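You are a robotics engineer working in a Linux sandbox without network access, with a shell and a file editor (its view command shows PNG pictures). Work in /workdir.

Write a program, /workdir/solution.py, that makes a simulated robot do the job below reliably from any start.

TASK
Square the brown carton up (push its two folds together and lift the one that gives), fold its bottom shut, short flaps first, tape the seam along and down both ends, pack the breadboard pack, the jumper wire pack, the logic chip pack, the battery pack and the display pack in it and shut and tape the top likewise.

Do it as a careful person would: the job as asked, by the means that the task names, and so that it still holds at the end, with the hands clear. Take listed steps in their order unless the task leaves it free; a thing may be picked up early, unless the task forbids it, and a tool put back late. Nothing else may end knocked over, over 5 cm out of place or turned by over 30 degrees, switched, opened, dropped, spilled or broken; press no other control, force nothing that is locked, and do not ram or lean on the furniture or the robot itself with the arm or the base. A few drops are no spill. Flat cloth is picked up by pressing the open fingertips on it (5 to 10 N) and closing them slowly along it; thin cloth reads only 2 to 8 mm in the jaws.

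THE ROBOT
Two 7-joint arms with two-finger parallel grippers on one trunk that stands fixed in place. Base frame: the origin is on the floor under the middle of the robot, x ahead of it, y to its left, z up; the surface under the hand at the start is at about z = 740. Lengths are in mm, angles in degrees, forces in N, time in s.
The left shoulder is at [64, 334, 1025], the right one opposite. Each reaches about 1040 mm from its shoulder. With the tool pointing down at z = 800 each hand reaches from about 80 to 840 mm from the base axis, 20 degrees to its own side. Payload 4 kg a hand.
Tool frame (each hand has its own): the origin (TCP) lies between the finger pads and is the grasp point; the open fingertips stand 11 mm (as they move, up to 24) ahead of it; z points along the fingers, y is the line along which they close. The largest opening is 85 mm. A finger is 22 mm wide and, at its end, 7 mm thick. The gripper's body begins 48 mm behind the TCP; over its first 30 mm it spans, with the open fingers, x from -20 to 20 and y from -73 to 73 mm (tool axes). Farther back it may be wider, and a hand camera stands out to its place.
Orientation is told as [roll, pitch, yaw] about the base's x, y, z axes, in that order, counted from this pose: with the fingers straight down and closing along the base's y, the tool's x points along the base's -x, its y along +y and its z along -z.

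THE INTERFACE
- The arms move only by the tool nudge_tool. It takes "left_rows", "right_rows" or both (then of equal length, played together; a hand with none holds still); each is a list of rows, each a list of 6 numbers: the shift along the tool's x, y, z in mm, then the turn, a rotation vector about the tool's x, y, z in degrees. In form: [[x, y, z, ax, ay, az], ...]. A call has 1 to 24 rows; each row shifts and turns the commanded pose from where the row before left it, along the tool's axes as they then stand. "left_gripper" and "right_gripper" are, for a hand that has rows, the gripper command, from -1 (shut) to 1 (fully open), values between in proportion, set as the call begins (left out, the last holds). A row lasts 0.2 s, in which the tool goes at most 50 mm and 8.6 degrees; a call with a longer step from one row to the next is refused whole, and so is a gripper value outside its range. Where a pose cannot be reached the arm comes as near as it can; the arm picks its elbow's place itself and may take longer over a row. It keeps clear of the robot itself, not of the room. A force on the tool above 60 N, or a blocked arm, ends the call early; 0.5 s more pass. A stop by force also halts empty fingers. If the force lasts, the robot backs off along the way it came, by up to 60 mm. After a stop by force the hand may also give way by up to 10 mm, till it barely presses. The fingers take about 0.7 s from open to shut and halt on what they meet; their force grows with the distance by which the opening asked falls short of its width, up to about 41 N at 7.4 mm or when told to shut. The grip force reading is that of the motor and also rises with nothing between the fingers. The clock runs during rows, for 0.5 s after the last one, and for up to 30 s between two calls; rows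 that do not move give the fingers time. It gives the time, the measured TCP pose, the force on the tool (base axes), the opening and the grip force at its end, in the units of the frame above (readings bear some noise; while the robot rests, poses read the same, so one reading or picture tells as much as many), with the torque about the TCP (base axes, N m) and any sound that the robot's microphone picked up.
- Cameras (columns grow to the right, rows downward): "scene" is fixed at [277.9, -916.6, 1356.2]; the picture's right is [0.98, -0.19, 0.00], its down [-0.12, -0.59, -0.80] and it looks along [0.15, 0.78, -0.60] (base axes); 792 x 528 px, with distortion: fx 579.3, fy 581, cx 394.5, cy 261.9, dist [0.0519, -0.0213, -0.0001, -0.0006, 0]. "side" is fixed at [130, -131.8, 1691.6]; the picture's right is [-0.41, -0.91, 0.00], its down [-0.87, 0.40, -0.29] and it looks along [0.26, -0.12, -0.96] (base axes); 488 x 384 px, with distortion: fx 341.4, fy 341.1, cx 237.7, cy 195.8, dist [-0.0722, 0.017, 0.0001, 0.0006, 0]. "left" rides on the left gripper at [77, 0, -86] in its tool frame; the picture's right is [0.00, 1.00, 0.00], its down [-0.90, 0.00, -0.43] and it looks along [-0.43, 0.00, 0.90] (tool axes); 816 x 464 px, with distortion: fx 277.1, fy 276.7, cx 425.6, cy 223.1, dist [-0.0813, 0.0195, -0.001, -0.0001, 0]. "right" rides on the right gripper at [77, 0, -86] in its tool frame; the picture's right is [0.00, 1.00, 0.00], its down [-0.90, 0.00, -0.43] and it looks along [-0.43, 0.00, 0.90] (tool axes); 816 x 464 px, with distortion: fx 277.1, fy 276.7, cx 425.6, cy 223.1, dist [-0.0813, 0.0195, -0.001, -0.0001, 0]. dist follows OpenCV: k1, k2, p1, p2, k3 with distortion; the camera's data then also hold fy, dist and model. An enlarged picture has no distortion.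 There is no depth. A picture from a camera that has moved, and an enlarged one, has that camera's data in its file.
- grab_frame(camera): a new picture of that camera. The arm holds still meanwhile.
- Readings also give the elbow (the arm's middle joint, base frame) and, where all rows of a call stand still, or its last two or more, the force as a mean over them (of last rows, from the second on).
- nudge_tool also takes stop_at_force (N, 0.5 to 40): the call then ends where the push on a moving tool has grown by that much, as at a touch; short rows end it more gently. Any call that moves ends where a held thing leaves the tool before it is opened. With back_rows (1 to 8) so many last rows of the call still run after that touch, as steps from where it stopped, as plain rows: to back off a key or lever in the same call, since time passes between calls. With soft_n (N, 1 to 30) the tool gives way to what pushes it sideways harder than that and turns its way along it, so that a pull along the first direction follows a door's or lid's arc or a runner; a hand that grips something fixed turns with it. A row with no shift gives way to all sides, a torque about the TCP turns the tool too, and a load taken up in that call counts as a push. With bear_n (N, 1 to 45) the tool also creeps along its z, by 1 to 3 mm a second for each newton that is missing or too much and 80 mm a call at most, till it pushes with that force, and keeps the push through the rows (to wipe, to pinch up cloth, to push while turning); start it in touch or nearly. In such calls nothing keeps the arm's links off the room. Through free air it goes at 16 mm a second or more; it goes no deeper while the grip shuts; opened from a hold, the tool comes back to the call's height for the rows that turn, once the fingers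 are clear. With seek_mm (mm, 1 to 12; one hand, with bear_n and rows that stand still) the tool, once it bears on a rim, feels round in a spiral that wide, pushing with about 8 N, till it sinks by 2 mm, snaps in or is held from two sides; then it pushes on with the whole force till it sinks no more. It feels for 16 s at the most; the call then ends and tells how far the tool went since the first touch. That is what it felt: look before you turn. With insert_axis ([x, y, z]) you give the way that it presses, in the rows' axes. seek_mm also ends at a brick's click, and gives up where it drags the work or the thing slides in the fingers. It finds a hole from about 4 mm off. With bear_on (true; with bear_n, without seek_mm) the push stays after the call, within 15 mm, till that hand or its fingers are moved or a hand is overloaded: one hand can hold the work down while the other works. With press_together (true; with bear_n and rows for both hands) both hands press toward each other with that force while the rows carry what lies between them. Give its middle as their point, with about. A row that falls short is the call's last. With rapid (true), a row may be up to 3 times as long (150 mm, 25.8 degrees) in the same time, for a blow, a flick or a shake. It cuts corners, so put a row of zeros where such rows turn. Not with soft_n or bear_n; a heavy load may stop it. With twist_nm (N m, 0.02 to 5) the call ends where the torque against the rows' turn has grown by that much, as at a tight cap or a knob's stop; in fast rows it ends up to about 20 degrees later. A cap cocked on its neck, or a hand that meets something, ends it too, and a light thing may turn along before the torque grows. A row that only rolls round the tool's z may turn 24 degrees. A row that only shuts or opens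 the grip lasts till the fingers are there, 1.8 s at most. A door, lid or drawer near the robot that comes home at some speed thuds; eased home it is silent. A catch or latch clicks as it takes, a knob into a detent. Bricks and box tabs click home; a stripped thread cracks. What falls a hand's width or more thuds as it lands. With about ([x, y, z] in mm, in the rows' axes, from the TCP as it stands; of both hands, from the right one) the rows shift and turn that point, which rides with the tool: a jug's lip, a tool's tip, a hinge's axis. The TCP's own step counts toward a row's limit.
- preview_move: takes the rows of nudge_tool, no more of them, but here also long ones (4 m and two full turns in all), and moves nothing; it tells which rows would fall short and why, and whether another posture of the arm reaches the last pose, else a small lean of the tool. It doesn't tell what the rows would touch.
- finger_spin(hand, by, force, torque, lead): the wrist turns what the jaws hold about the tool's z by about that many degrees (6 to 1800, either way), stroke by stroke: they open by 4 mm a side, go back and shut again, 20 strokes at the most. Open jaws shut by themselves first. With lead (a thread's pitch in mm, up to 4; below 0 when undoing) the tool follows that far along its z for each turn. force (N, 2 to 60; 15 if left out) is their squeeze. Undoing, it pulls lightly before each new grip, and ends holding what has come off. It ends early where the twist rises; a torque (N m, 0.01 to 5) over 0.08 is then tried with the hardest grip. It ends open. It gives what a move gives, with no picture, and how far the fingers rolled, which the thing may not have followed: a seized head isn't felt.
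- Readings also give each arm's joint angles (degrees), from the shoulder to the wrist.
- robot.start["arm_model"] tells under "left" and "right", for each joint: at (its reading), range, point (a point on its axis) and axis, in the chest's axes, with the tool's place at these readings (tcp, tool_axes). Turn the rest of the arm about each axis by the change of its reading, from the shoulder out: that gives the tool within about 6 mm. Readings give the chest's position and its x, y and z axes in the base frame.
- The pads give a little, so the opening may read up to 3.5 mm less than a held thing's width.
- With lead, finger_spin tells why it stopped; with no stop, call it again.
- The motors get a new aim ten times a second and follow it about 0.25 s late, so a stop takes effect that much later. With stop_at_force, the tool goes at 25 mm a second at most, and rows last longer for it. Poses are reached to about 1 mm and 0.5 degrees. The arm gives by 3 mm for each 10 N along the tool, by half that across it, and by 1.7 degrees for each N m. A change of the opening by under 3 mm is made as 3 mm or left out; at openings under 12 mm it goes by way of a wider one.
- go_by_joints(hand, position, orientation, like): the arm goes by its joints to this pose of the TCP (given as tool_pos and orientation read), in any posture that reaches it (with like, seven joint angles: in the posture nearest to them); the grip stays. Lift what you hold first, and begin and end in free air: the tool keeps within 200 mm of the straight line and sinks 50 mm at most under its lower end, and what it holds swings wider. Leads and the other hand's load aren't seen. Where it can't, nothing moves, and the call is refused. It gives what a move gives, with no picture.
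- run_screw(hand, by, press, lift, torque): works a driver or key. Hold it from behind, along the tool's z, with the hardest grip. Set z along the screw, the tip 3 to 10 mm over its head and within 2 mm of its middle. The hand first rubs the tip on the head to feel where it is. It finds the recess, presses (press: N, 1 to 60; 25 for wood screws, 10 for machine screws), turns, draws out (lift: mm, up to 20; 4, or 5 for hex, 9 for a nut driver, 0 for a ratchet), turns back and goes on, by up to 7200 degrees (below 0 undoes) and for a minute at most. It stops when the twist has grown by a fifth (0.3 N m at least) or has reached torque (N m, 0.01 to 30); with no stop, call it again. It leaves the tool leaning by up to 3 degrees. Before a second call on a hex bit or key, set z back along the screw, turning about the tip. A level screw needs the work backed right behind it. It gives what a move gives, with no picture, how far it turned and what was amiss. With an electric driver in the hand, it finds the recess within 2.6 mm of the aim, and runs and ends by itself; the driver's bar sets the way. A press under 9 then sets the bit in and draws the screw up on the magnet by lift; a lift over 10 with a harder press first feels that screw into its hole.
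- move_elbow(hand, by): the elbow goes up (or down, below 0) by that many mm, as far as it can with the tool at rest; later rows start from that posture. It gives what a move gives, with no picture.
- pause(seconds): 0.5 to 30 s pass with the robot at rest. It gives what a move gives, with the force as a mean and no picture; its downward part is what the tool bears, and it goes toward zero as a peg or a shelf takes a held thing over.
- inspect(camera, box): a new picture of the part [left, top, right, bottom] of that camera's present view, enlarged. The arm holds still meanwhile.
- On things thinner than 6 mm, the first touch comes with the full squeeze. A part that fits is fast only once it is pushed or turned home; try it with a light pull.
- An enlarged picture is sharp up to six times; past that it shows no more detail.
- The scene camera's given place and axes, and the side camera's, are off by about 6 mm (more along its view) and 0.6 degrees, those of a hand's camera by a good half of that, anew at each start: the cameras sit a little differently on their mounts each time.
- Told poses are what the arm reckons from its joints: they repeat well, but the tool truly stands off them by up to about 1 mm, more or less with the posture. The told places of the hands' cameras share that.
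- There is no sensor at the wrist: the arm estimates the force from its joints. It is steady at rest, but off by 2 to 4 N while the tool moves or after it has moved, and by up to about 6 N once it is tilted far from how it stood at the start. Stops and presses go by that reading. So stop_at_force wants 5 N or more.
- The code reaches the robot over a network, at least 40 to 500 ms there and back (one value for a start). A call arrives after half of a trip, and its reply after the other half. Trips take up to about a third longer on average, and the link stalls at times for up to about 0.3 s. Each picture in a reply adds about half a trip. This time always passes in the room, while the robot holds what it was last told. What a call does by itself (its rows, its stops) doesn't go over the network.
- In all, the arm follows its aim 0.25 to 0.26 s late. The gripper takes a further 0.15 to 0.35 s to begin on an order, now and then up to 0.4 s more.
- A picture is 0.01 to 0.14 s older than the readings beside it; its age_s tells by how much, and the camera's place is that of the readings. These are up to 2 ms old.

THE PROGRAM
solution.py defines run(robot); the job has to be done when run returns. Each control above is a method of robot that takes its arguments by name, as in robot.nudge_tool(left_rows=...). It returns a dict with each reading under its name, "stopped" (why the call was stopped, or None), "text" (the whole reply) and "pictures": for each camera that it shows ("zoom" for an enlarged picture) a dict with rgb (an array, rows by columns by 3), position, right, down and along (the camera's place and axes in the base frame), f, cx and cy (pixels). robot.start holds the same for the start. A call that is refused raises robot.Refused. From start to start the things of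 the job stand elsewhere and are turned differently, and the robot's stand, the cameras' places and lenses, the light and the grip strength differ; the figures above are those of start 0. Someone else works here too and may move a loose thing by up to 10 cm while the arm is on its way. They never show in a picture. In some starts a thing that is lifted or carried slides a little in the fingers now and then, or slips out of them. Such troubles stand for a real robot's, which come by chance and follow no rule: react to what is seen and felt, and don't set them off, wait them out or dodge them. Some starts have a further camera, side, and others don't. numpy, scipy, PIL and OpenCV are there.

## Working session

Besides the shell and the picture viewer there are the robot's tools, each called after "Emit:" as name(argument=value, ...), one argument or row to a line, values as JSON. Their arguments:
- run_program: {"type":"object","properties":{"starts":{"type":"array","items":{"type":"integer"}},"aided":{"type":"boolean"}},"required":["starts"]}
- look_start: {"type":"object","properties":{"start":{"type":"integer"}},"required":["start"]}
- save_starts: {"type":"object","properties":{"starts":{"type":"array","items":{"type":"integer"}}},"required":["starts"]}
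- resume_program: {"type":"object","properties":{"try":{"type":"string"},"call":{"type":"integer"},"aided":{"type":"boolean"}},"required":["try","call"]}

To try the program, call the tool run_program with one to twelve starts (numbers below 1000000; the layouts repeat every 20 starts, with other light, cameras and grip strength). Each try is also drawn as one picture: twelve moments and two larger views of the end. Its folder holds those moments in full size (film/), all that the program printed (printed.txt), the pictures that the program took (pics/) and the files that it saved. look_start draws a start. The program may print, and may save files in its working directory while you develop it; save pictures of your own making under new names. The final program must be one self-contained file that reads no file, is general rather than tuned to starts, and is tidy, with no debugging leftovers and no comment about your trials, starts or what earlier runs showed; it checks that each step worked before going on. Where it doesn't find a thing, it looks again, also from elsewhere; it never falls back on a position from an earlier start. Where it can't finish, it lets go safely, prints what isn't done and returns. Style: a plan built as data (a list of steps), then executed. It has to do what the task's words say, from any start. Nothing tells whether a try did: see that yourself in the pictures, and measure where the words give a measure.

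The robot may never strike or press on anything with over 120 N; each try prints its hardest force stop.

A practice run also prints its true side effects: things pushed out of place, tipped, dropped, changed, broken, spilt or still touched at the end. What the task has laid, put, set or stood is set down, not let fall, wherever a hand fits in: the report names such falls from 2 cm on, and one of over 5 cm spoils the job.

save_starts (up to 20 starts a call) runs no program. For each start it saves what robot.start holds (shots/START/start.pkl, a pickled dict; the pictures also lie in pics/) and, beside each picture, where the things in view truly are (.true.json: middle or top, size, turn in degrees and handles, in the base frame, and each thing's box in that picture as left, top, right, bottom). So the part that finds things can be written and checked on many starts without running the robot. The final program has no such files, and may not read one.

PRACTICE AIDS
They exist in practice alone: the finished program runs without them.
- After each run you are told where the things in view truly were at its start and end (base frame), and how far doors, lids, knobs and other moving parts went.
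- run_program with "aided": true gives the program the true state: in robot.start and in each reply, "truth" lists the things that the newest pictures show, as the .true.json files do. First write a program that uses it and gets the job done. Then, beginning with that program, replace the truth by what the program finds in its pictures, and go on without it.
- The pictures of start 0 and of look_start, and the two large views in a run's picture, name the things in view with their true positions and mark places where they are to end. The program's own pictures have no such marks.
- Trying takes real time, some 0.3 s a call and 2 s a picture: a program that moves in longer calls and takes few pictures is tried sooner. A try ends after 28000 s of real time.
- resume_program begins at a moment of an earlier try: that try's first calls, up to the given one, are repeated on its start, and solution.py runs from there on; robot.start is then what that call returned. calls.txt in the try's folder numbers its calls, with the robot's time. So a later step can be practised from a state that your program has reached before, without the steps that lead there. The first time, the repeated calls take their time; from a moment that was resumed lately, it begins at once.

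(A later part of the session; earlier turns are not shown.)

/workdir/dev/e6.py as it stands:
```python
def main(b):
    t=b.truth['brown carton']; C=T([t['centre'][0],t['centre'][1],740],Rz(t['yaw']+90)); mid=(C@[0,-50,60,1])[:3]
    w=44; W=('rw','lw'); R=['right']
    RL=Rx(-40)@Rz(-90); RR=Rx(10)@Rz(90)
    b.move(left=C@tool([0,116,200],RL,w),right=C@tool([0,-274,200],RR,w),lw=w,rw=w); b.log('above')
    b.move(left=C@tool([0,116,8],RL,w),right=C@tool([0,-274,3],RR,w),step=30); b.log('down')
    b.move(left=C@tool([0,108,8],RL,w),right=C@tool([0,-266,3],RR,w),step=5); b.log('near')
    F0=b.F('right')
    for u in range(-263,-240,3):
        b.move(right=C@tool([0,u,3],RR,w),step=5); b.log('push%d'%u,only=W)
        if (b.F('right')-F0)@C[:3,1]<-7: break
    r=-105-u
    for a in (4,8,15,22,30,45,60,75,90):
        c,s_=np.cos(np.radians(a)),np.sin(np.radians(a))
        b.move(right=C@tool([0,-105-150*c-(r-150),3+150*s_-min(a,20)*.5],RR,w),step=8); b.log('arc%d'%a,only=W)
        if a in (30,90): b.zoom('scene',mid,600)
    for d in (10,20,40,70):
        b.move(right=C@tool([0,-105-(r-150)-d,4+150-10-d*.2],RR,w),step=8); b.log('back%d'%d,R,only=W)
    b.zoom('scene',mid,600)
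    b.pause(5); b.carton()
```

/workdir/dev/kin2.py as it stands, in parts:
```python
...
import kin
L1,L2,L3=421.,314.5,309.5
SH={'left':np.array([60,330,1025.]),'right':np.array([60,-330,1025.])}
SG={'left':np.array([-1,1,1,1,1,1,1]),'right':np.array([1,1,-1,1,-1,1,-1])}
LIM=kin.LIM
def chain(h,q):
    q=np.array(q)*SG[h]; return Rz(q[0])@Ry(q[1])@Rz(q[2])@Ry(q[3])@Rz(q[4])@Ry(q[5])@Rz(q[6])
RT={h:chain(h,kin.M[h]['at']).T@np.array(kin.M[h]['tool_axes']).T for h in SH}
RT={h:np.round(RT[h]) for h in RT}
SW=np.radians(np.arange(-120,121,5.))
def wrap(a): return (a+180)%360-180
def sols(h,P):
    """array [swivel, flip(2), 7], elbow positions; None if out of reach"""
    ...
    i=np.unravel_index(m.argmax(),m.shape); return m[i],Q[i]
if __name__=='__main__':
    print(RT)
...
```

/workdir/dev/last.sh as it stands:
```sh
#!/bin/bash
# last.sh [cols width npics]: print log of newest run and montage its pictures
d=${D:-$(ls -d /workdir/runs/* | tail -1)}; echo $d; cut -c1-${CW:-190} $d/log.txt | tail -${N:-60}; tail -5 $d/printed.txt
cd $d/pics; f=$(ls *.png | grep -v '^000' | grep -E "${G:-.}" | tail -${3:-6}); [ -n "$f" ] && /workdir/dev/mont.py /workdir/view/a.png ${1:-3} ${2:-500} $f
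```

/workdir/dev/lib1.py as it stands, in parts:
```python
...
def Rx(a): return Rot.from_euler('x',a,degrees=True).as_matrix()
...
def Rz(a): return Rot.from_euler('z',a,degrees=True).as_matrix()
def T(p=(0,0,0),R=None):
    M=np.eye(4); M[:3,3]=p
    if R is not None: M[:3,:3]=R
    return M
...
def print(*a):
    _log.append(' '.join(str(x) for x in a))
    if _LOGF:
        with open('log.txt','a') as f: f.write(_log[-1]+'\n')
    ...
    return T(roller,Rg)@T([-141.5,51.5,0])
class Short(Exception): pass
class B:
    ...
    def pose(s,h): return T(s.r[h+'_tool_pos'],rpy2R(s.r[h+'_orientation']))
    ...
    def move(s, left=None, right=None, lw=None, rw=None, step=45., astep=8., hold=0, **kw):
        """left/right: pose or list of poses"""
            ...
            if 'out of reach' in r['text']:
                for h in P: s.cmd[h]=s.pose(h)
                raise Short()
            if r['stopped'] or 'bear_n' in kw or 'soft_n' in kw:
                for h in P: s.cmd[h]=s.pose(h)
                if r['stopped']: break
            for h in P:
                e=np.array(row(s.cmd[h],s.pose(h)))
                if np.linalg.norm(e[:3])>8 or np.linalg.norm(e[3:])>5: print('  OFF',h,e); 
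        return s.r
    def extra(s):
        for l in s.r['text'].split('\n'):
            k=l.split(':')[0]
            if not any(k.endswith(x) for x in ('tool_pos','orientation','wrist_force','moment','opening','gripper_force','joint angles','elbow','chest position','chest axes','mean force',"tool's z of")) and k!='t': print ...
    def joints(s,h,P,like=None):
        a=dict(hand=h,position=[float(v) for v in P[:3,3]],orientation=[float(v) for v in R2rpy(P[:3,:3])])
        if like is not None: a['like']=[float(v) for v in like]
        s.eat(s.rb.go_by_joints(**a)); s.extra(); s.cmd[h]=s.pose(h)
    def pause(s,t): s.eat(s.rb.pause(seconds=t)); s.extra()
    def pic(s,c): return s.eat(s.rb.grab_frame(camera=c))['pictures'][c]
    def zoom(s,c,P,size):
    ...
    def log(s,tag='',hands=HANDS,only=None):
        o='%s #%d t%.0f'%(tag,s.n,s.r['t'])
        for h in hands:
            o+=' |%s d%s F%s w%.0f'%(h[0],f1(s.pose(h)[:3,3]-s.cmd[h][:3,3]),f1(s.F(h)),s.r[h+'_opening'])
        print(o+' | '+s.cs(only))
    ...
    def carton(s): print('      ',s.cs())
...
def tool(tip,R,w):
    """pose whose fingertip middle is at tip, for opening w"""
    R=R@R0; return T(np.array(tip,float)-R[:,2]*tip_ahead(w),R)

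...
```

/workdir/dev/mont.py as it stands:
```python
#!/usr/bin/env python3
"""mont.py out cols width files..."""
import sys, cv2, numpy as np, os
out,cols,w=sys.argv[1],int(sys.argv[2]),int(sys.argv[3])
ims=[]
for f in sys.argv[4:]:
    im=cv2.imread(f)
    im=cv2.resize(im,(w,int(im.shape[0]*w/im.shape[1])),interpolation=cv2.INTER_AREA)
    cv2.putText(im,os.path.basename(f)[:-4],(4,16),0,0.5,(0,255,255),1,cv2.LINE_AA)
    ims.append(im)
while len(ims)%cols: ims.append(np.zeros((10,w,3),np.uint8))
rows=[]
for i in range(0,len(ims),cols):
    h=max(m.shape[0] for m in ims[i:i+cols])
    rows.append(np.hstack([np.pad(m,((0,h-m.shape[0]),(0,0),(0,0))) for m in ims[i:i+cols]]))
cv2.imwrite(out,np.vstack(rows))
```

```bash
cd /workdir; python3 - <<'E'
s=open('dev/lib1.py').read()
k=open('dev/kin2.py').read()
body=k[k.index("SW=np.radians"):k.index("if __name__")]
head='''L1,L2,L3=421.,314.5,309.5
SH={'left':np.array([60,330,1025.]),'right':np.array([60,-330,1025.])}
SG={'left':np.array([-1,1,1,1,1,1,1]),'right':np.array([1,1,-1,1,-1,1,-1])}
LIM=np.array([[-175,175],[-126,126],[-175,175],[2,145],[-175,175],[-117,117],[-175,175.]])
RT={h:np.diag([-1.,-1,1]) for h in SH}
'''
body+='''def best_path(h,poses,flip=0):
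    """joint angles for the first pose such that the following ones keep off the limits"""
    best=None
    for P in poses[::-1]:
        S=sols(h,P)
        if S is None: return -99,None
        Q,E,W=S; Q=Q[:,flip]; m=np.minimum(np.minimum(Q-LIM[:,0],LIM[:,1]-Q).min(1),(E[:,2]-860)/5)
        m=np.minimum(m,45)-np.abs(np.degrees(SW))*.08
        if best is not None:
            jump=np.abs(Q[:,None]-Qn[None]).max(2)
            m=np.minimum(m,np.where((jump<130)&(np.abs(SW[:,None]-SW[None])<.5),best[None],-99).max(1))
        best,Qn=m,Q
    i=best.argmax(); return best[i],Qn[i]
'''
s=s.replace("class Short",head+body+"class Short")
s=s.replace("    def pause(s,t)","""    def fly(s,h,poses,flip=0):
        poses=poses if isinstance(poses,list) else [poses]
        m,q=best_path(h,poses,flip); print('  fly',h,'margin %.0f'%m,np.round(q)); s.joints(h,poses[0],q); s.cmd[h]=s.pose(h)
    def pause(s,t)""")
open('dev/lib1.py','w').write(s)
s=open('dev/e6.py').read()
s=s.replace("    b.move(left=C@tool([0,116,200],RL,w),","    b.fly('right',[C@tool([0,-274,200],RR,w),C@tool([0,-274,3],RR,w),C@tool([0,-100,150],RR,w)]); b.fly('left',[C@tool([0,116,200],RL,w),C@tool([0,116,8],RL,w)])\n    b.move(left=C@tool([0,116,200],RL,w),")
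open('dev/e6.py','w').write(s)
E
cat > /tmp/a.py <<'E'
from lib1 import *
from builtins import print
w=44
for c in ((382,-163,13),(434,-194,-18),(446,-175,-25),(447,-223,31),(542,-270,11)):
    C=T([c[0],c[1],740],Rz(c[2]))
    for nm,RL in (('-90',Rx(-40)@Rz(-90)),('-90v',Rx(-10)@Rz(-90)),('180',Rx(-40)@Rz(180))):
        m,q=best_path('left',[C@tool([0,116,200],RL,w),C@tool([0,116,8],RL,w)]); print(c,nm,round(m),np.round(q))
    RR=Rx(10)@Rz(90); m,q=best_path('right',[C@tool([0,-274,200],RR,w),C@tool([0,-274,3],RR,w),C@tool([0,-100,150],RR,w)]); print('   R',round(m),np.round(q))
E
./py /tmp/a.py; cat dev/lib1.py dev/e6.py > solution.py
```

```text
(382, -163, 13) -90 11 [ -10.   21.  -56.  126.  -33.   10. -112.]
(382, -163, 13) -90v 35 [  65.   23.   23.   97.  -17.   55. -138.]
(382, -163, 13) 180 11 [-10.  21. -56. 126. -33.  10. -22.]
   R 30 [ 22.  36.  70.  98. -39.  81. -20.]
(434, -194, -18) -90 45 [ 24.  37.   0.  85. -46.  62. -72.]
(434, -194, -18) -90v 45 [  40.   38.    0.   69.  -10.   70. -109.]
(434, -194, -18) 180 45 [ 24.  37.   0.  85. -46.  62.  18.]
   R 16 [ 24.  21.  74. 115. -31.  68. -44.]
(446, -175, -25) -90 45 [ 21.  42.   0.  74. -42.  72. -70.]
(446, -175, -25) -90v 44 [  34.   40.   -7.   64.   -5.   73. -103.]
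(446, -175, -25) 180 45 [ 21.  42.   0.  74. -42.  72.  20.]
   R 8 [ 40.  19.  88. 121. -31.  66. -52.]
(447, -223, 31) -90 18 [  51.   18.    0.  119.  -57.    6. -117.]
(447, -223, 31) -90v 35 [  91.   50.   76.   83.  -55.   77. -135.]
(447, -223, 31) 180 18 [ 51.  18.   0. 119. -57.   6. -27.]
   R 33 [-18.  42.   0.  62.  -7.  84. -40.]
(542, -270, 11) -90 45 [ 33.  35.   0.  89. -50.  37. -98.]
(542, -270, 11) -90v 39 [  53.   49.   25.   51.  -26.   77. -134.]
(542, -270, 11) 180 45 [ 33.  35.   0.  89. -50.  37.  -8.]
   R 31 [-26.  45.   0.  55.  -8.  86. -52.]
```

Emit:
run_program(
  starts=[17],
  aided=true,
)

```text
start 17: the program ran to its end; ended at 64 s after 27 calls; force stops 0; side effects: parcel left is still touched; picture: runs/009_start17/film.png
truly, at the start (base frame, mm): brown carton middle [382.0, -163.0, 742.0], turned -77.0 degrees; breadboard pack middle [479.0, 35.0, 753.0], turned 83.0 degrees; brown carton inside top [344.0, -172.0, 818.0], turned -77.0 degrees; jumper wire pack middle [499.0, 118.0, 758.0], turned 83.0 degrees; logic chip pack middle [365.0, 47.0, 756.0], turned 83.0 degrees; battery pack middle [397.0, 128.0, 757.0], turned 83.0 degrees; display pack middle [306.0, 138.0, 755.0], turned 83.0 degrees; brown carton back wall middle [417.0, -309.0, 751.0], turned to 178.0 degrees (shut 90.0, open 0.0); brown carton back top flap middle [498.0, -289.0, 751.0], turned to 0.0 degrees (shut 90.0, open 0.0); brown carton back bottom flap middle [335.0, -328.0, 751.0], turned to 0.0 degrees (shut 90.0, open 0.0); red tape gun middle [405.0, -512.0, 769.0], turned 7.0 degrees; brown carton front top flap middle [464.0, -144.0, 742.0], turned to 0.0 degrees (shut 90.0, open 0.0); black goods tray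 middle [405.0, 84.0, 746.0], turned 83.0 degrees; brown carton left wall middle [375.0, -134.0, 748.0], turned to 2.0 degrees (shut 90.0, open 0.0); brown carton left top flap middle [453.0, -115.0, 748.0], turned to 0.0 degrees (shut 90.0, open 0.0); brown carton front bottom flap middle [301.0, -182.0, 742.0], turned to 0.0 degrees (shut 90.0, open 0.0)
truly, at the end (base frame, mm): brown carton middle [379.0, -137.0, 742.0], turned -76.0 degrees; breadboard pack middle [479.0, 41.0, 753.0], turned 84.0 degrees; brown carton inside top [341.0, -146.0, 818.0], turned -76.0 degrees; jumper wire pack middle [498.0, 125.0, 758.0], turned 84.0 degrees; logic chip pack middle [365.0, 51.0, 756.0], turned 84.0 degrees; battery pack middle [395.0, 133.0, 757.0], turned 84.0 degrees; display pack middle [305.0, 142.0, 755.0], turned 84.0 degrees; brown carton left wall middle [372.0, -107.0, 748.0], turned to 2.0 degrees (shut 90.0, open 0.0); brown carton left bottom flap middle [294.0, -126.0, 748.0], turned to 0.0 degrees (shut 90.0, open 0.0); brown carton left top flap middle [450.0, -89.0, 748.0], turned to 0.3 degrees (shut 90.0, open 0.0); black goods tray middle [404.0, 90.0, 746.0], turned 84.0 degrees; brown carton front bottom flap middle [298.0, -156.0, 742.0], turned to 0.0 degrees (shut 90.0, open 0.0); brown carton front top flap middle [461.0, -117.0, 742.0], turned to 0.0 degrees (shut 90.0, open 0.0); brown carton right wall middle [421.0, -312.0, 744.0], turned to 2.0 degrees (shut 90.0, open 0.0); brown carton back wall middle [414.0, -282.0, 751.0], turned to 178.0 degrees (shut 90.0, open 0.0); brown carton right bottom flap middle [344.0, -330.0, 744.0], turned to -0.1 degrees (shut 90.0, open 0.0)
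truly, parts that move: brown carton back wall turns from 90 (shut) to 0 (open) degrees: 178 at the start, 178 to 178 on the way, 178 at the end; brown carton back top flap turns from 90 (shut) to 0 (open) degrees: 0 at the start, 0 to 0.5 on the way, 0.5 at the end; brown carton back bottom flap turns from 90 (shut) to 0 (open) degrees: 0 at the start, 0 to 0.4 on the way, 0.4 at the end; brown carton front top flap turns from 90 (shut) to 0 (open) degrees: 0 at the start, 0 to 0 on the way, 0 at the end; brown carton left wall turns from 90 (shut) to 0 (open) degrees: 2 at the start, 2 to 2.1 on the way, 2 at the end; brown carton left top flap turns from 90 (shut) to 0 (open) degrees: 0 at the start, 0 to 0.3 on the way, 0.3 at the end; brown carton front bottom flap turns from 90 (shut) to 0 (open) degrees: 0 at the start, 0 to 0 on the way, 0 at the end; brown carton left bottom flap turns from 90 (shut) to 0 (open) degrees: 0 at the start, 0 to 0 on the way, 0 at the end
```

```bash
cd /workdir; dev/last.sh 3 500 3
```

```text
/workdir/runs/009_start17
  fly right margin 30 [ 22.  36.  70.  98. -39.  81. -20.]
  fly left margin 11 [ -10.   21.  -56.  126.  -33.   10. -112.]
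above #3 t24 |l d(0.0,0.0,-0.1) F(0.6,-0.8,-0.2) w44 |r d(-0.7,0.4,-0.1) F(1.5,0.6,-1.1) w44 | C(382,-163,742) y-77 t0 bw=178 lw=2
down #4 t27 |l d(0.1,0.3,0.6) F(0.4,-1.1,0.1) w44 |r d(0.2,0.1,-0.6) F(2.2,-0.1,-0.9) w44 | C(382,-163,742) y-77 t0 bw=178 lw=2
near #5 t28 |l d(0.6,-0.1,-0.1) F(1.4,-0.9,-0.6) w44 |r d(-0.7,-0.1,-0.2) F(2.4,0.5,-0.1) w44 | C(382,-163,742) y-77 t0 bw=178 lw=2
push-263 #6 t29 |l d(0.5,-0.3,-0.1) F(1.4,-0.4,-0.7) w44 |r d(0.2,-0.3,-0.2) F(1.6,-0.7,-0.4) w44 | C(382,-160,742) y-77 t0 lw=2
push-260 #7 t30 |l d(0.5,-0.3,-0.1) F(1.4,-0.4,-0.5) w44 |r d(0.4,-0.2,-0.0) F(1.5,-0.3,-0.2) w44 | C(382,-158,742) y-77 t0 lw=2
push-257 #8 t31 |l d(0.1,0.8,0.6) F(1.1,1.0,0.1) w44 |r d(0.7,-0.9,-0.0) F(2.2,-1.8,-0.6) w44 | C(382,-156,742) y-77 t0 lw=2
push-254 #9 t33 |l d(0.0,1.6,0.8) F(0.7,2.4,0.1) w44 |r d(0.5,-2.6,0.3) F(3.2,-3.8,-1.3) w44 | C(381,-155,742) y-77 t0 lw=2
push-251 #10 t34 |l d(-0.5,2.8,1.0) F(0.6,4.6,1.6) w45 |r d(0.9,-4.1,0.6) F(3.6,-6.6,-1.1) w44 | C(381,-153,742) y-77 t0 lw=2
arc4 #11 t35 |l d(-0.6,3.0,1.0) F(0.5,4.8,1.6) w45 |r d(1.0,-4.2,0.3) F(3.6,-6.0,-0.8) w44 | C(381,-153,744) y-77 t1 lw=2
arc8 #12 t36 |l d(-0.7,3.3,1.0) F(0.4,5.6,1.9) w45 |r d(1.2,-4.3,0.1) F(2.8,-8.0,-0.7) w44 | C(381,-153,747) y-77 t3 lw=2
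arc15 #13 t38 |l d(-1.0,4.0,1.0) F(-0.2,7.2,2.4) w45 |r d(1.7,-5.9,1.4) F(3.6,-9.9,0.7) w44 | C(381,-152,751) y-77 t5 lw=2
  OFF right [ 8.  -0.1 -2.7  0.2  1.2  0.3]
arc22 #14 t39 |l d(-1.2,5.2,0.7) F(-0.6,9.6,3.5) w45 |r d(2.0,-8.1,1.3) F(5.2,-13.6,1.4) w44 | C(380,-150,755) y-77 t8 lw=2
  OFF right [ 8.4 -0.7 -3.9  0.2  1.3  0.3]
arc30 #15 t41 |l d(-1.2,5.4,2.1) F(-1.6,11.3,5.4) w55 |r d(2.7,-8.5,2.4) F(5.8,-14.6,1.8) w44 | C(379,-144,761) y-77 t11 lw=2
  OFF right [19.1 -1.9 -8.   0.4  2.7  0.2]
arc45 #17 t44 |l d(-1.9,10.2,4.0) F(-2.9,18.9,10.3) w46 |r d(6.4,-19.2,4.6) F(6.9,-27.9,7.9) w45 | C(378,-138,771) y-77 t16 lw=2
  TXT stops so far: 1
  TXT stopped in row 5 (right hand): the arm was blocked; the commanded pose is now the measured one
arc60 #18 t46 |l d(-1.5,11.1,5.7) F(2.0,-0.8,1.8) w44 |r d(0.0,0.0,0.0) F(1.7,0.1,-0.3) w44 | C(379,-137,742) y-76 t0 lw=2
  TXT stops so far: 1
arc75 #19 t49 |l d(-1.5,11.2,5.5) F(1.7,-0.6,1.9) w44 |r d(0.7,0.4,1.1) F(1.4,-1.5,-0.9) w44 | C(379,-137,742) y-76 t0 lw=2
  TXT stops so far: 1
arc90 #20 t51 |l d(-1.5,11.2,5.5) F(1.9,-0.7,1.7) w44 |r d(1.0,-0.7,0.6) F(1.6,-1.0,-1.2) w44 | C(379,-137,742) y-76 t0 lw=2
  TXT stops so far: 1
back10 #22 t53 |r d(0.7,0.2,1.0) F(2.0,-0.4,-0.6) w44 | C(379,-137,742) y-76 t0 lw=2
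  TXT stops so far: 1
back20 #23 t54 |r d(0.5,-0.4,0.8) F(0.8,0.7,-0.5) w44 | C(379,-137,742) y-76 t0 lw=2
  TXT stops so far: 1
back40 #24 t56 |r d(0.4,-0.0,0.7) F(1.3,1.0,-0.2) w44 | C(379,-137,742) y-76 t0 lw=2
  TXT stops so far: 1
back70 #25 t57 |r d(0.2,0.3,0.6) F(2.1,0.9,-0.7) w44 | C(379,-137,742) y-76 t0 lw=2
  TXT stops so far: 1
       C(379,-137,742) y-76 t0 bw=178 lw=2
```

View /workdir/view/a.png

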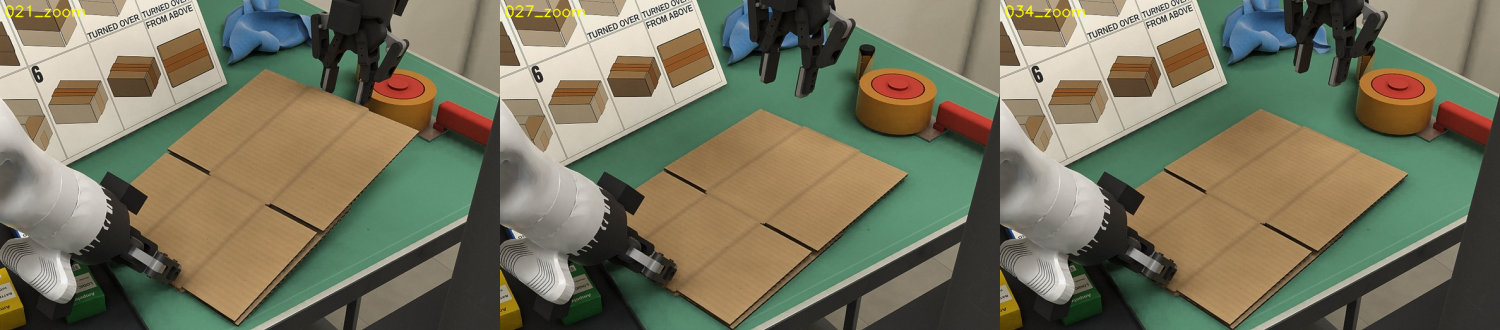

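```bash
cd /workdir; sed -i "s/'chest axes','mean force',/'chest axes','mean force','stops so far',/" dev/lib1.py; cat > dev/e7.py <<'E'
def main(b):
    b.pic('scene')
    C=T([382,-163,740],Rz(13)); mid=(C@[0,-50,60,1])[:3]
    w=44; W=('rw','lw'); R=['right']
    RL=Rx(0)@Rz(-90); RR=Rx(0)@Rz(90)
    b.move(left=C@tool([0,122,120],RL,w),right=C@tool([0,-274,120],RR,w),lw=w,rw=w); b.log('above')
    b.move(left=C@tool([0,122,1.5],RL,w),right=C@tool([0,-274,2],RR,w),step=30); b.log('down')
    b.zoom('left',(C@[-45,105,4,1])[:3],60); b.zoom('right',(C@[-45,-255,8,1])[:3],60)
    b.move(left=C@tool([0,117,1.5],RL,w),right=C@tool([0,-267,2],RR,w),step=5); b.log('near')
    for d in range(2,20,2):
        b.move(left=C@tool([0,117-d,1.5],RL,w),right=C@tool([0,-267+d,2],RR,w),step=5); b.log('push%d'%d,only=W)
        if b.truth['brown carton left wall']['now']>8 or b.r['stopped']: break
    b.zoom('scene',mid,600)
    b.pause(2); b.carton()
E
cat dev/lib1.py dev/e7.py > solution.py
```

```text
(no output)
```

Emit:
resume_program(
  try="009_start17",
  call=3,
  aided=true,
)

```text
start 17: the program ran to its end; ended at 47 s after 20 calls; force stops 0; side effects: parcel is still touched; parcel right is still touched; parcel back is still touched; parcel left is still touched; picture: runs/010_start17/film.png
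truly, at the start (base frame, mm): brown carton middle [382.0, -163.0, 742.0], turned -77.0 degrees; breadboard pack middle [479.0, 35.0, 753.0], turned 83.0 degrees; brown carton inside top [344.0, -172.0, 818.0], turned -77.0 degrees; jumper wire pack middle [499.0, 118.0, 758.0], turned 83.0 degrees; logic chip pack middle [365.0, 47.0, 756.0], turned 83.0 degrees; battery pack middle [397.0, 128.0, 757.0], turned 83.0 degrees; display pack middle [306.0, 138.0, 755.0], turned 83.0 degrees; brown carton back wall middle [417.0, -309.0, 751.0], turned to 178.0 degrees (shut 90.0, open 0.0); brown carton back top flap middle [498.0, -289.0, 751.0], turned to 0.0 degrees (shut 90.0, open 0.0); brown carton back bottom flap middle [335.0, -328.0, 751.0], turned to 0.0 degrees (shut 90.0, open 0.0); red tape gun middle [405.0, -512.0, 769.0], turned 7.0 degrees; brown carton front top flap middle [464.0, -144.0, 742.0], turned to 0.0 degrees (shut 90.0, open 0.0); black goods tray middle [405.0, 84.0, 746.0], turned 83.0 degrees; brown carton left wall middle [375.0, -134.0, 748.0], turned to 2.0 degrees (shut 90.0, open 0.0); brown carton left top flap middle [453.0, -115.0, 748.0], turned to 0.0 degrees (shut 90.0, open 0.0); brown carton front bottom flap middle [301.0, -182.0, 742.0], turned to 0.0 degrees (shut 90.0, open 0.0)
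truly, at the end (base frame, mm): brown carton middle [383.0, -163.0, 742.0], turned -77.0 degrees; breadboard pack middle [479.0, 35.0, 753.0], turned 83.0 degrees; brown carton inside top [344.0, -172.0, 818.0], turned -77.0 degrees; jumper wire pack middle [499.0, 118.0, 758.0], turned 83.0 degrees; logic chip pack middle [365.0, 47.0, 756.0], turned 83.0 degrees; battery pack middle [397.0, 128.0, 757.0], turned 83.0 degrees; display pack middle [306.0, 138.0, 755.0], turned 83.0 degrees; brown carton left wall middle [376.0, -134.0, 749.0], turned to 2.9 degrees (shut 90.0, open 0.0); brown carton right wall middle [424.0, -339.0, 746.0], turned to 2.9 degrees (shut 90.0, open 0.0); red tape gun middle [404.0, -518.0, 769.0], turned 5.0 degrees; brown carton left top flap middle [454.0, -115.0, 749.0], turned to 0.0 degrees (shut 90.0, open 0.0); brown carton back wall middle [417.0, -309.0, 753.0], turned to 177.1 degrees (shut 90.0, open 0.0); brown carton right bottom flap middle [346.0, -357.0, 746.0], turned to -0.0 degrees (shut 90.0, open 0.0); brown carton right top flap middle [502.0, -320.0, 746.0], turned to -0.0 degrees (shut 90.0, open 0.0); brown carton left bottom flap middle [298.0, -152.0, 749.0], turned to 0.0 degrees (shut 90.0, open 0.0); brown carton front top flap middle [464.0, -144.0, 742.0], turned to 0.0 degrees (shut 90.0, open 0.0)
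truly, parts that move: brown carton back wall turns from 90 (shut) to 0 (open) degrees: 178 at the start, 177.1 to 178 on the way, 177.1 at the end; brown carton back top flap turns from 90 (shut) to 0 (open) degrees: 0 at the start, 0 to 0 on the way, 0 at the end; brown carton back bottom flap turns from 90 (shut) to 0 (open) degrees: 0 at the start, 0 to 0 on the way, 0 at the end; brown carton front top flap turns from 90 (shut) to 0 (open) degrees: 0 at the start, 0 to 0 on the way, 0 at the end; brown carton left wall turns from 90 (shut) to 0 (open) degrees: 2 at the start, 2 to 2.9 on the way, 2.9 at the end; brown carton left top flap turns from 90 (shut) to 0 (open) degrees: 0 at the start, 0 to 0 on the way, 0 at the end; brown carton front bottom flap turns from 90 (shut) to 0 (open) degrees: 0 at the start, 0 to 0 on the way, 0 at the end; brown carton left bottom flap turns from 90 (shut) to 0 (open) degrees: 0 at the start, 0 to 0 on the way, 0 at the end
```

```bash
cd /workdir; G=zoom dev/last.sh 3 560 3
```

```text
/workdir/runs/010_start17
above #2 t28 |l d(0.7,0.2,1.2) F(1.4,0.7,1.3) w44 |r d(0.4,-0.6,0.0) F(2.4,0.9,-0.1) w44 | C(382,-163,742) y-77 t0 bw=178 lw=2
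down #3 t29 |l d(0.3,-0.5,0.3) F(0.7,0.6,0.6) w44 |r d(0.6,-0.0,-0.7) F(1.1,-0.1,-1.7) w44 | C(382,-163,742) y-77 t0 bw=178 lw=2
near #8 t33 |l d(1.1,0.5,-0.1) F(0.3,0.4,-0.2) w44 |r d(0.8,-0.1,-0.4) F(1.4,-0.6,-1.7) w44 | C(382,-163,742) y-77 t0 bw=178 lw=2 rw=2
push2 #9 t34 |l d(1.1,1.1,0.6) F(0.5,1.1,0.1) w44 |r d(1.1,-0.9,-0.3) F(2.1,-2.2,-1.3) w44 | C(382,-163,742) y-77 t0 lw=2 rw=2
push4 #10 t35 |l d(0.8,2.8,0.5) F(-0.4,4.7,1.4) w44 |r d(1.3,-2.6,-0.2) F(2.6,-6.0,-1.6) w44 | C(382,-163,742) y-77 t0 lw=2 rw=2
push6 #11 t36 |l d(0.5,4.6,0.5) F(-1.4,7.2,2.4) w44 |r d(1.8,-4.6,0.1) F(2.9,-8.1,-1.7) w44 | C(382,-163,742) y-77 t0 lw=2 rw=2
push8 #12 t37 |l d(0.1,6.5,0.6) F(-2.1,9.7,3.5) w44 |r d(2.3,-6.3,0.5) F(3.2,-11.8,-1.3) w44 | C(382,-163,742) y-77 t0 lw=2 rw=2
  OFF left [ 8.2  1.3 -0.6 -0.4  1.  -0.3]
  OFF right [ 8.6 -1.  -0.5  0.3  1.  -0.2]
push10 #13 t38 |l d(-0.5,8.2,0.6) F(-2.0,12.8,4.6) w44 |r d(2.9,-8.2,0.5) F(4.1,-14.2,-1.0) w44 | C(382,-163,742) y-77 t0 lw=2 rw=2
  OFF left [10.   1.4 -0.6 -0.3  1.3 -0.3]
  OFF right [10.6 -0.8 -0.7  0.3  1.3 -0.1]
push12 #14 t40 |l d(-0.9,10.1,0.6) F(-3.5,15.7,6.1) w45 |r d(3.1,-10.1,0.7) F(5.1,-17.5,-0.9) w44 | C(382,-163,742) y-77 t0 lw=2 rw=2
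  OFF left [11.9  1.5 -0.6 -0.3  1.5 -0.3]
  OFF right [12.3 -0.6 -1.3  0.4  1.5 -0.1]
push14 #15 t41 |l d(-1.2,11.9,0.6) F(-3.5,18.9,7.5) w45 |r d(3.4,-11.9,1.3) F(5.9,-19.7,-0.8) w44 | C(382,-163,742) y-77 t0 lw=2 rw=2
  OFF left [13.8  1.7 -0.6 -0.3  1.8 -0.3]
  OFF right [14.3 -0.9 -1.1  0.4  1.7 -0.1]
push16 #16 t42 |l d(-1.5,13.8,0.6) F(-5.3,21.9,8.8) w45 |r d(4.1,-13.7,1.1) F(5.8,-22.7,-0.6) w44 | C(383,-163,742) y-77 t0 lw=2 rw=2
  OFF left [15.6  1.7 -0.6 -0.2  2.  -0.3]
  OFF right [16.2 -1.  -2.4  0.4  1.9 -0.1]
push18 #17 t43 |l d(-1.8,15.6,0.6) F(-5.9,24.0,9.8) w45 |r d(4.6,-15.6,2.4) F(6.6,-25.6,-0.6) w44 | C(383,-163,742) y-77 t0 lw=3 rw=3
       C(383,-163,742) y-77 t0 bw=177 lw=3 rw=3
```

View /workdir/view/a.png

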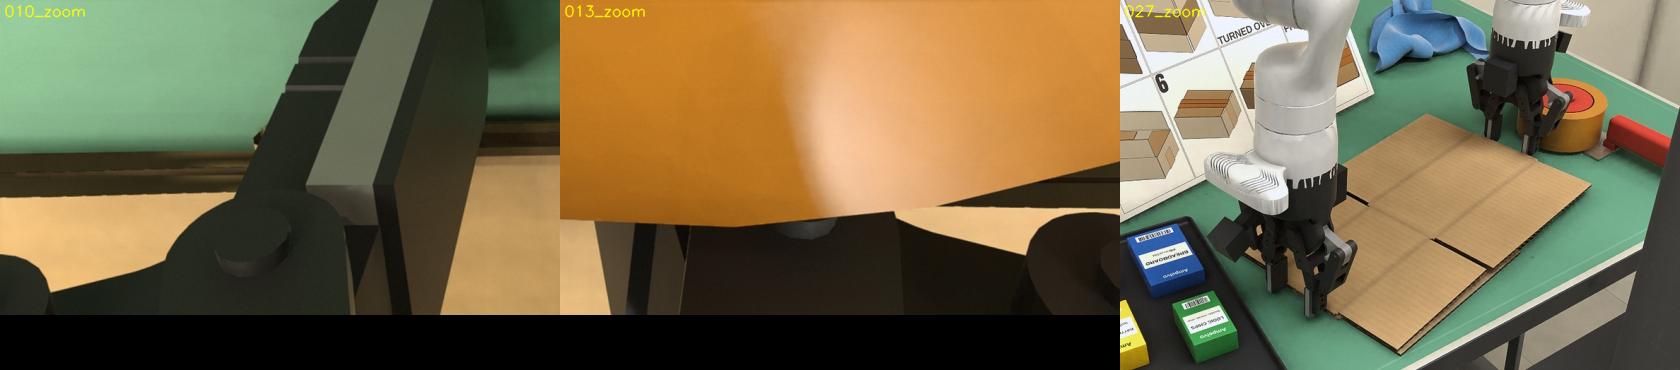

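```bash
cd /workdir; tail -6 runs/010_start17/calls.txt | tr '\n' ';'; sed -i "s/if np.linalg.norm(e\[:3\])>8 or/if np.linalg.norm(e[:3])>20 or/" dev/lib1.py; cat > dev/e8.py <<'E'
def main(b):
    C=T([382,-163,740],Rz(13)); mid=(C@[0,-50,60,1])[:3]
    w=44; W=('rw','lw'); R=['right']
    def Lp(d,tilt): return C@T([0,106-d,1.5+22*np.sin(np.radians(tilt))],Rx(-tilt))@T([0,11,0])@tool([0,0,0],Rz(-90),w)
    def Rp(a,d,low,tilt=0): return C@T([0,-105-151*np.cos(np.radians(a))+d,8+150*np.sin(np.radians(a-2))],Rx(tilt))@tool([0,-11,-low],Rz(90),w)
    b.cmd['left']=Lp(18,0); b.cmd['right']=Rp(2,18,6)
    b.pic('scene')
    b.move(left=Lp(20,0),right=Rp(4,20,6),step=3); b.log('a4',only=W)
    for a,d in ((7,16),(12,10),(20,5),(30,3)):
        b.move(left=Lp(d,0),right=Rp(a,d,6),step=6); b.log('a%d'%a,only=W)
    b.move(left=Lp(2,30),right=Rp(45,2,10),step=8,astep=4); b.log('a45',only=W)
    b.move(right=[Rp(60,2,14),Rp(75,1,18),Rp(90,0,18)],step=12); b.log('a90',only=W)
    b.zoom('scene',mid,600)
    for a in (80,70,55): b.move(right=Rp(a,0,18),step=12); b.log('back%d'%a,only=W)
    b.pause(3); b.carton()
    b.move(left=Lp(2,50),right=Rp(70,0,18,25),step=12)
    b.move(right=[Rp(90,0,18,30),Rp(105,0,18,40),Rp(115,0,18,45)],step=12); b.log('a115',only=W)
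    b.zoom('scene',mid,600)
    for a in (100,85,65): b.move(right=Rp(a,0,18,30),step=12); b.log('back%d'%a,only=W)
    b.pause(3); b.carton()
E
cat dev/lib1.py dev/e8.py > solution.py
```

```text
18 40.7 s nudge_tool;19 41.9 s nudge_tool;20 43.0 s nudge_tool;21 43.5 s grab_frame;22 44.1 s inspect;23 47.2 s pause;
```

Emit:
resume_program(
  try="010_start17",
  call=20,
  aided=true,
)

```text
start 17: the program ran to its end; ended at 82 s after 21 calls; force stops 0; side effects: none; picture: runs/011_start17/film.png
truly, at the start (base frame, mm): brown carton middle [382.0, -163.0, 742.0], turned -77.0 degrees; breadboard pack middle [479.0, 35.0, 753.0], turned 83.0 degrees; brown carton inside top [344.0, -172.0, 818.0], turned -77.0 degrees; jumper wire pack middle [499.0, 118.0, 758.0], turned 83.0 degrees; logic chip pack middle [365.0, 47.0, 756.0], turned 83.0 degrees; battery pack middle [397.0, 128.0, 757.0], turned 83.0 degrees; display pack middle [306.0, 138.0, 755.0], turned 83.0 degrees; brown carton back wall middle [417.0, -309.0, 751.0], turned to 178.0 degrees (shut 90.0, open 0.0); brown carton back top flap middle [498.0, -289.0, 751.0], turned to 0.0 degrees (shut 90.0, open 0.0); brown carton back bottom flap middle [335.0, -328.0, 751.0], turned to 0.0 degrees (shut 90.0, open 0.0); red tape gun middle [405.0, -512.0, 769.0], turned 7.0 degrees; brown carton front top flap middle [464.0, -144.0, 742.0], turned to 0.0 degrees (shut 90.0, open 0.0); black goods tray middle [405.0, 84.0, 746.0], turned 83.0 degrees; brown carton left wall middle [375.0, -134.0, 748.0], turned to 2.0 degrees (shut 90.0, open 0.0); brown carton left top flap middle [453.0, -115.0, 748.0], turned to 0.0 degrees (shut 90.0, open 0.0); brown carton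 front bottom flap middle [301.0, -182.0, 742.0], turned to 0.0 degrees (shut 90.0, open 0.0)
truly, at the end (base frame, mm): brown carton middle [381.0, -170.0, 742.0], turned -77.0 degrees; breadboard pack middle [479.0, 35.0, 753.0], turned 83.0 degrees; brown carton inside top [343.0, -179.0, 818.0], turned -77.0 degrees; jumper wire pack middle [499.0, 118.0, 758.0], turned 83.0 degrees; logic chip pack middle [365.0, 47.0, 756.0], turned 83.0 degrees; battery pack middle [397.0, 128.0, 757.0], turned 83.0 degrees; display pack middle [306.0, 138.0, 755.0], turned 83.0 degrees; brown carton left wall middle [363.0, -90.0, 815.0], turned to 71.1 degrees (shut 90.0, open 0.0); brown carton right wall middle [411.0, -298.0, 814.0], turned to 71.1 degrees (shut 90.0, open 0.0); brown carton left top flap middle [440.0, -72.0, 815.0], turned to 0.0 degrees (shut 90.0, open 0.0); brown carton right top flap middle [489.0, -280.0, 814.0], turned to -0.0 degrees (shut 90.0, open 0.0); brown carton left bottom flap middle [285.0, -108.0, 815.0], turned to 0.0 degrees (shut 90.0, open 0.0); brown carton right bottom flap middle [333.0, -316.0, 814.0], turned to -0.0 degrees (shut 90.0, open 0.0); brown carton back wall middle [392.0, -217.0, 887.0], turned to 108.9 degrees (shut 90.0, open 0.0); black goods tray middle [405.0, 84.0, 746.0], turned 83.0 degrees; brown carton back top flap middle [474.0, -199.0, 887.0], turned to 0.0 degrees (shut 90.0, open 0.0)
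truly, parts that move: brown carton back wall turns from 90 (shut) to 0 (open) degrees: 178 at the start, 51.1 to 178 on the way, 108.9 at the end; brown carton back top flap turns from 90 (shut) to 0 (open) degrees: 0 at the start, 0 to 0 on the way, 0 at the end; brown carton back bottom flap turns from 90 (shut) to 0 (open) degrees: 0 at the start, 0 to 0 on the way, 0 at the end; brown carton front top flap turns from 90 (shut) to 0 (open) degrees: 0 at the start, 0 to 0.1 on the way, 0.1 at the end; brown carton left wall turns from 90 (shut) to 0 (open) degrees: 2 at the start, 2 to 128.9 on the way, 71.1 at the end; brown carton left top flap turns from 90 (shut) to 0 (open) degrees: 0 at the start, 0 to 0 on the way, 0 at the end; brown carton front bottom flap turns from 90 (shut) to 0 (open) degrees: 0 at the start, 0 to 0 on the way, 0 at the end; brown carton left bottom flap turns from 90 (shut) to 0 (open) degrees: 0 at the start, 0 to 0 on the way, 0 at the end
```

```bash
cd /workdir; G=zoom dev/last.sh 2 560 2
```

```text
/workdir/runs/011_start17
a4 #2 t45 |l d(-1.9,17.5,0.4) F(-5.7,27.2,10.5) w45 |r d(4.7,-17.6,2.1) F(7.8,-26.3,-0.2) w44 | C(383,-163,742) y-77 t0 lw=5
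a7 #3 t46 |l d(-1.0,13.8,0.3) F(-5.4,22.1,8.8) w45 |r d(3.9,-14.1,1.5) F(5.0,-21.5,-0.2) w44 | C(383,-163,742) y-77 t0 lw=8
a12 #4 t48 |l d(-0.0,8.5,0.3) F(-1.7,13.4,4.6) w44 |r d(2.3,-8.7,1.7) F(4.4,-13.3,0.0) w44 | C(383,-163,742) y-77 t0 lw=13
a20 #5 t50 |l d(0.8,4.2,0.2) F(0.1,6.6,1.7) w44 |r d(1.6,-4.3,0.9) F(2.4,-6.4,-1.1) w44 | C(383,-163,742) y-77 t0 lw=20
a30 #6 t52 |l d(1.0,3.2,0.0) F(0.7,4.6,0.7) w44 |r d(1.7,-3.2,-0.2) F(2.9,-5.4,0.3) w44 | C(383,-163,742) y-77 t0 lw=30
a45 #7 t54 |l d(1.1,2.5,-1.0) F(1.2,5.1,-3.5) w44 |r d(0.9,-3.1,1.0) F(1.4,-5.1,2.3) w44 | C(382,-161,747) y-77 t3 lw=47
a90 #8 t57 |l d(1.0,0.5,0.1) F(2.2,0.9,-3.5) w44 |r d(0.4,0.0,0.1) F(2.2,-1.7,0.0) w44 | C(382,-165,749) y-77 t3 lw=95
back80 #11 t60 |l d(1.0,0.5,0.1) F(2.4,0.0,-2.9) w44 |r d(0.3,-0.9,-0.1) F(2.2,-0.2,-0.7) w44 | C(382,-165,749) y-77 t3 lw=84 rw=84
back70 #12 t62 |l d(1.0,0.5,0.2) F(2.3,0.0,-2.7) w44 |r d(0.3,-0.7,-0.3) F(1.9,-0.1,-0.1) w44 | C(382,-165,748) y-77 t3 lw=75 rw=75
back55 #13 t63 |l d(1.0,0.4,0.3) F(2.3,-0.4,-2.5) w44 |r d(0.0,-0.5,0.2) F(1.9,0.1,-1.1) w44 | C(382,-165,747) y-77 t3 lw=59 rw=59
       C(382,-164,747) y-77 t3 bw=121 lw=59 rw=59
a115 #16 t72 |l d(0.7,1.5,1.0) F(0.9,3.8,-2.8) w44 |r d(0.8,-0.8,0.2) F(1.9,-2.4,0.4) w44 | C(381,-167,754) y-77 t7 lw=129 rw=129
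back100 #18 t75 |l d(0.7,0.2,0.2) F(1.9,0.2,-2.9) w44 |r d(0.6,-0.3,-0.2) F(0.1,-0.1,-0.8) w44 | C(381,-168,749) y-77 t4 lw=111 rw=111
back85 #19 t76 |l d(0.7,0.2,0.5) F(1.9,-0.1,-2.0) w44 |r d(-0.0,-0.6,-0.0) F(1.7,-0.1,-1.8) w44 | C(381,-171,742) y-77 t0 lw=92 rw=92
back65 #20 t78 |l d(0.6,0.3,0.4) F(1.8,-0.1,-2.0) w44 |r d(0.4,-0.8,-0.3) F(1.5,0.6,0.3) w44 | C(381,-170,742) y-77 t0 lw=71 rw=71
       C(381,-170,742) y-77 t0 bw=109 lw=71 rw=71
```

View /workdir/view/a.png

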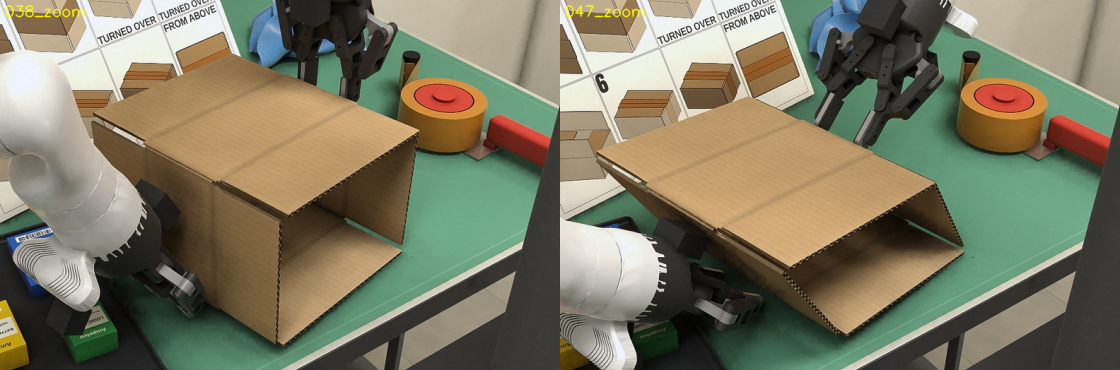

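```bash
cd /workdir
tail -2 runs/011_start17/calls.txt; cat > dev/e9.py <<'E'
def frame(b):
    t=b.truth['brown carton']; return T([t['centre'][0],t['centre'][1],740],Rz(t['yaw']+90))
def ang(b):
    for n in ('left','right'):
        if 'brown carton %s wall'%n in b.fresh: return b.truth['brown carton %s wall'%n]['now']
    return 180-b.truth['brown carton back wall']['now']
def main(b):
    b.pic('scene'); w=44; W=('rw','lw'); R=['right']
    C=frame(b); mid=(C@[0,0,60,1])[:3]
    b.move(left=[T([0,40,30])@b.cmd['left'],C@tool([0,230,260],Rx(-20)@Rz(-90),w)],right=T([0,-10,60])@b.cmd['right'])
    def top(C,a,dz,du=0): return C@tool([0,-85-150*np.cos(np.radians(a))+du,4.5+150*np.sin(np.radians(a))+dz],Rz(90),w)
    for goal,hold in ((135,0),(135,20),(150,0),(165,0)):
        C=frame(b); a0=ang(b)
        b.move(right=top(C,a0,20))
        path=[top(C,a,-2.5) for a in np.linspace(a0,120,6)]
        path+=[top(C,a,-1,150*(np.cos(np.radians(a))+.5)) for a in np.linspace(120,goal,4)[1:]]
        b.move(right=path,step=15); b.log('at%d'%goal,R,W)
        if hold: b.pause(hold); b.log('held',R,W)
        if goal==165: b.zoom('scene',mid,600)
        du=150*(np.cos(np.radians(goal))+.5)
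        b.move(right=[top(C,a,0,du) for a in np.linspace(goal,goal*.55+12,5)[1:]]+[top(C,90,20,du)],step=20); b.log('free',R,W)
        b.pause(2); b.carton()
    b.pause(15); b.carton(); b.zoom('scene',mid,600)
E
cat dev/lib1.py dev/e9.py > solution.py
```

```text
40 78.2 s nudge_tool
41 82.1 s pause
```

Emit:
resume_program(
  try="011_start17",
  call=41,
  aided=true,
)

```text
start 17: the program ran to its end; ended at 176 s after 24 calls; force stops 0; side effects: none; picture: runs/012_start17/film.png
truly, at the start (base frame, mm): brown carton middle [382.0, -163.0, 742.0], turned -77.0 degrees; breadboard pack middle [479.0, 35.0, 753.0], turned 83.0 degrees; brown carton inside top [344.0, -172.0, 818.0], turned -77.0 degrees; jumper wire pack middle [499.0, 118.0, 758.0], turned 83.0 degrees; logic chip pack middle [365.0, 47.0, 756.0], turned 83.0 degrees; battery pack middle [397.0, 128.0, 757.0], turned 83.0 degrees; display pack middle [306.0, 138.0, 755.0], turned 83.0 degrees; brown carton back wall middle [417.0, -309.0, 751.0], turned to 178.0 degrees (shut 90.0, open 0.0); brown carton back top flap middle [498.0, -289.0, 751.0], turned to 0.0 degrees (shut 90.0, open 0.0); brown carton back bottom flap middle [335.0, -328.0, 751.0], turned to 0.0 degrees (shut 90.0, open 0.0); red tape gun middle [405.0, -512.0, 769.0], turned 7.0 degrees; brown carton front top flap middle [464.0, -144.0, 742.0], turned to 0.0 degrees (shut 90.0, open 0.0); black goods tray middle [405.0, 84.0, 746.0], turned 83.0 degrees; brown carton left wall middle [375.0, -134.0, 748.0], turned to 2.0 degrees (shut 90.0, open 0.0); brown carton left top flap middle [453.0, -115.0, 748.0], turned to 0.0 degrees (shut 90.0, open 0.0); brown carton front bottom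 flap middle [301.0, -182.0, 742.0], turned to 0.0 degrees (shut 90.0, open 0.0)
truly, at the end (base frame, mm): brown carton middle [371.0, -84.0, 742.0], turned -88.0 degrees; breadboard pack middle [485.0, 74.0, 753.0], turned 89.0 degrees; brown carton inside top [332.0, -85.0, 818.0], turned -88.0 degrees; jumper wire pack middle [496.0, 158.0, 758.0], turned 89.0 degrees; logic chip pack middle [370.0, 73.0, 756.0], turned 90.0 degrees; battery pack middle [393.0, 157.0, 757.0], turned 90.0 degrees; display pack middle [302.0, 157.0, 755.0], turned 90.0 degrees; brown carton back wall middle [376.0, -214.0, 820.0], turned to 150.1 degrees (shut 90.0, open 0.0); brown carton back top flap middle [460.0, -211.0, 820.0], turned to 0.0 degrees (shut 90.0, open 0.0); brown carton back bottom flap middle [292.0, -217.0, 820.0], turned to 0.0 degrees (shut 90.0, open 0.0); brown carton right wall middle [378.0, -255.0, 779.0], turned to 29.9 degrees (shut 90.0, open 0.0); brown carton right top flap middle [458.0, -252.0, 779.0], turned to -0.0 degrees (shut 90.0, open 0.0); brown carton right bottom flap middle [298.0, -258.0, 779.0], turned to -0.0 degrees (shut 90.0, open 0.0); brown carton left wall middle [370.0, -43.0, 783.0], turned to 29.9 degrees (shut 90.0, open 0.0); brown carton left top flap middle [450.0, -40.0, 782.0], turned to 0.9 degrees (shut 90.0, open 0.0); brown carton front top flap middle [455.0, -81.0, 742.0], turned to 0.0 degrees (shut 90.0, open 0.0)
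truly, parts that move: brown carton back wall turns from 90 (shut) to 0 (open) degrees: 178 at the start, 51.1 to 178 on the way, 150.1 at the end; brown carton back top flap turns from 90 (shut) to 0 (open) degrees: 0 at the start, 0 to 0 on the way, 0 at the end; brown carton back bottom flap turns from 90 (shut) to 0 (open) degrees: 0 at the start, 0 to 0 on the way, 0 at the end; brown carton front top flap turns from 90 (shut) to 0 (open) degrees: 0 at the start, 0 to 0.1 on the way, 0 at the end; brown carton left wall turns from 90 (shut) to 0 (open) degrees: 2 at the start, 2 to 128.9 on the way, 29.9 at the end; brown carton left top flap turns from 90 (shut) to 0 (open) degrees: 0 at the start, 0 to 2.5 on the way, 0.9 at the end; brown carton front bottom flap turns from 90 (shut) to 0 (open) degrees: 0 at the start, 0 to 0.1 on the way, 0.1 at the end; brown carton right wall turns from 90 (shut) to 0 (open) degrees: 2.9 at the start, 2.9 to 128.9 on the way, 29.9 at the end
```

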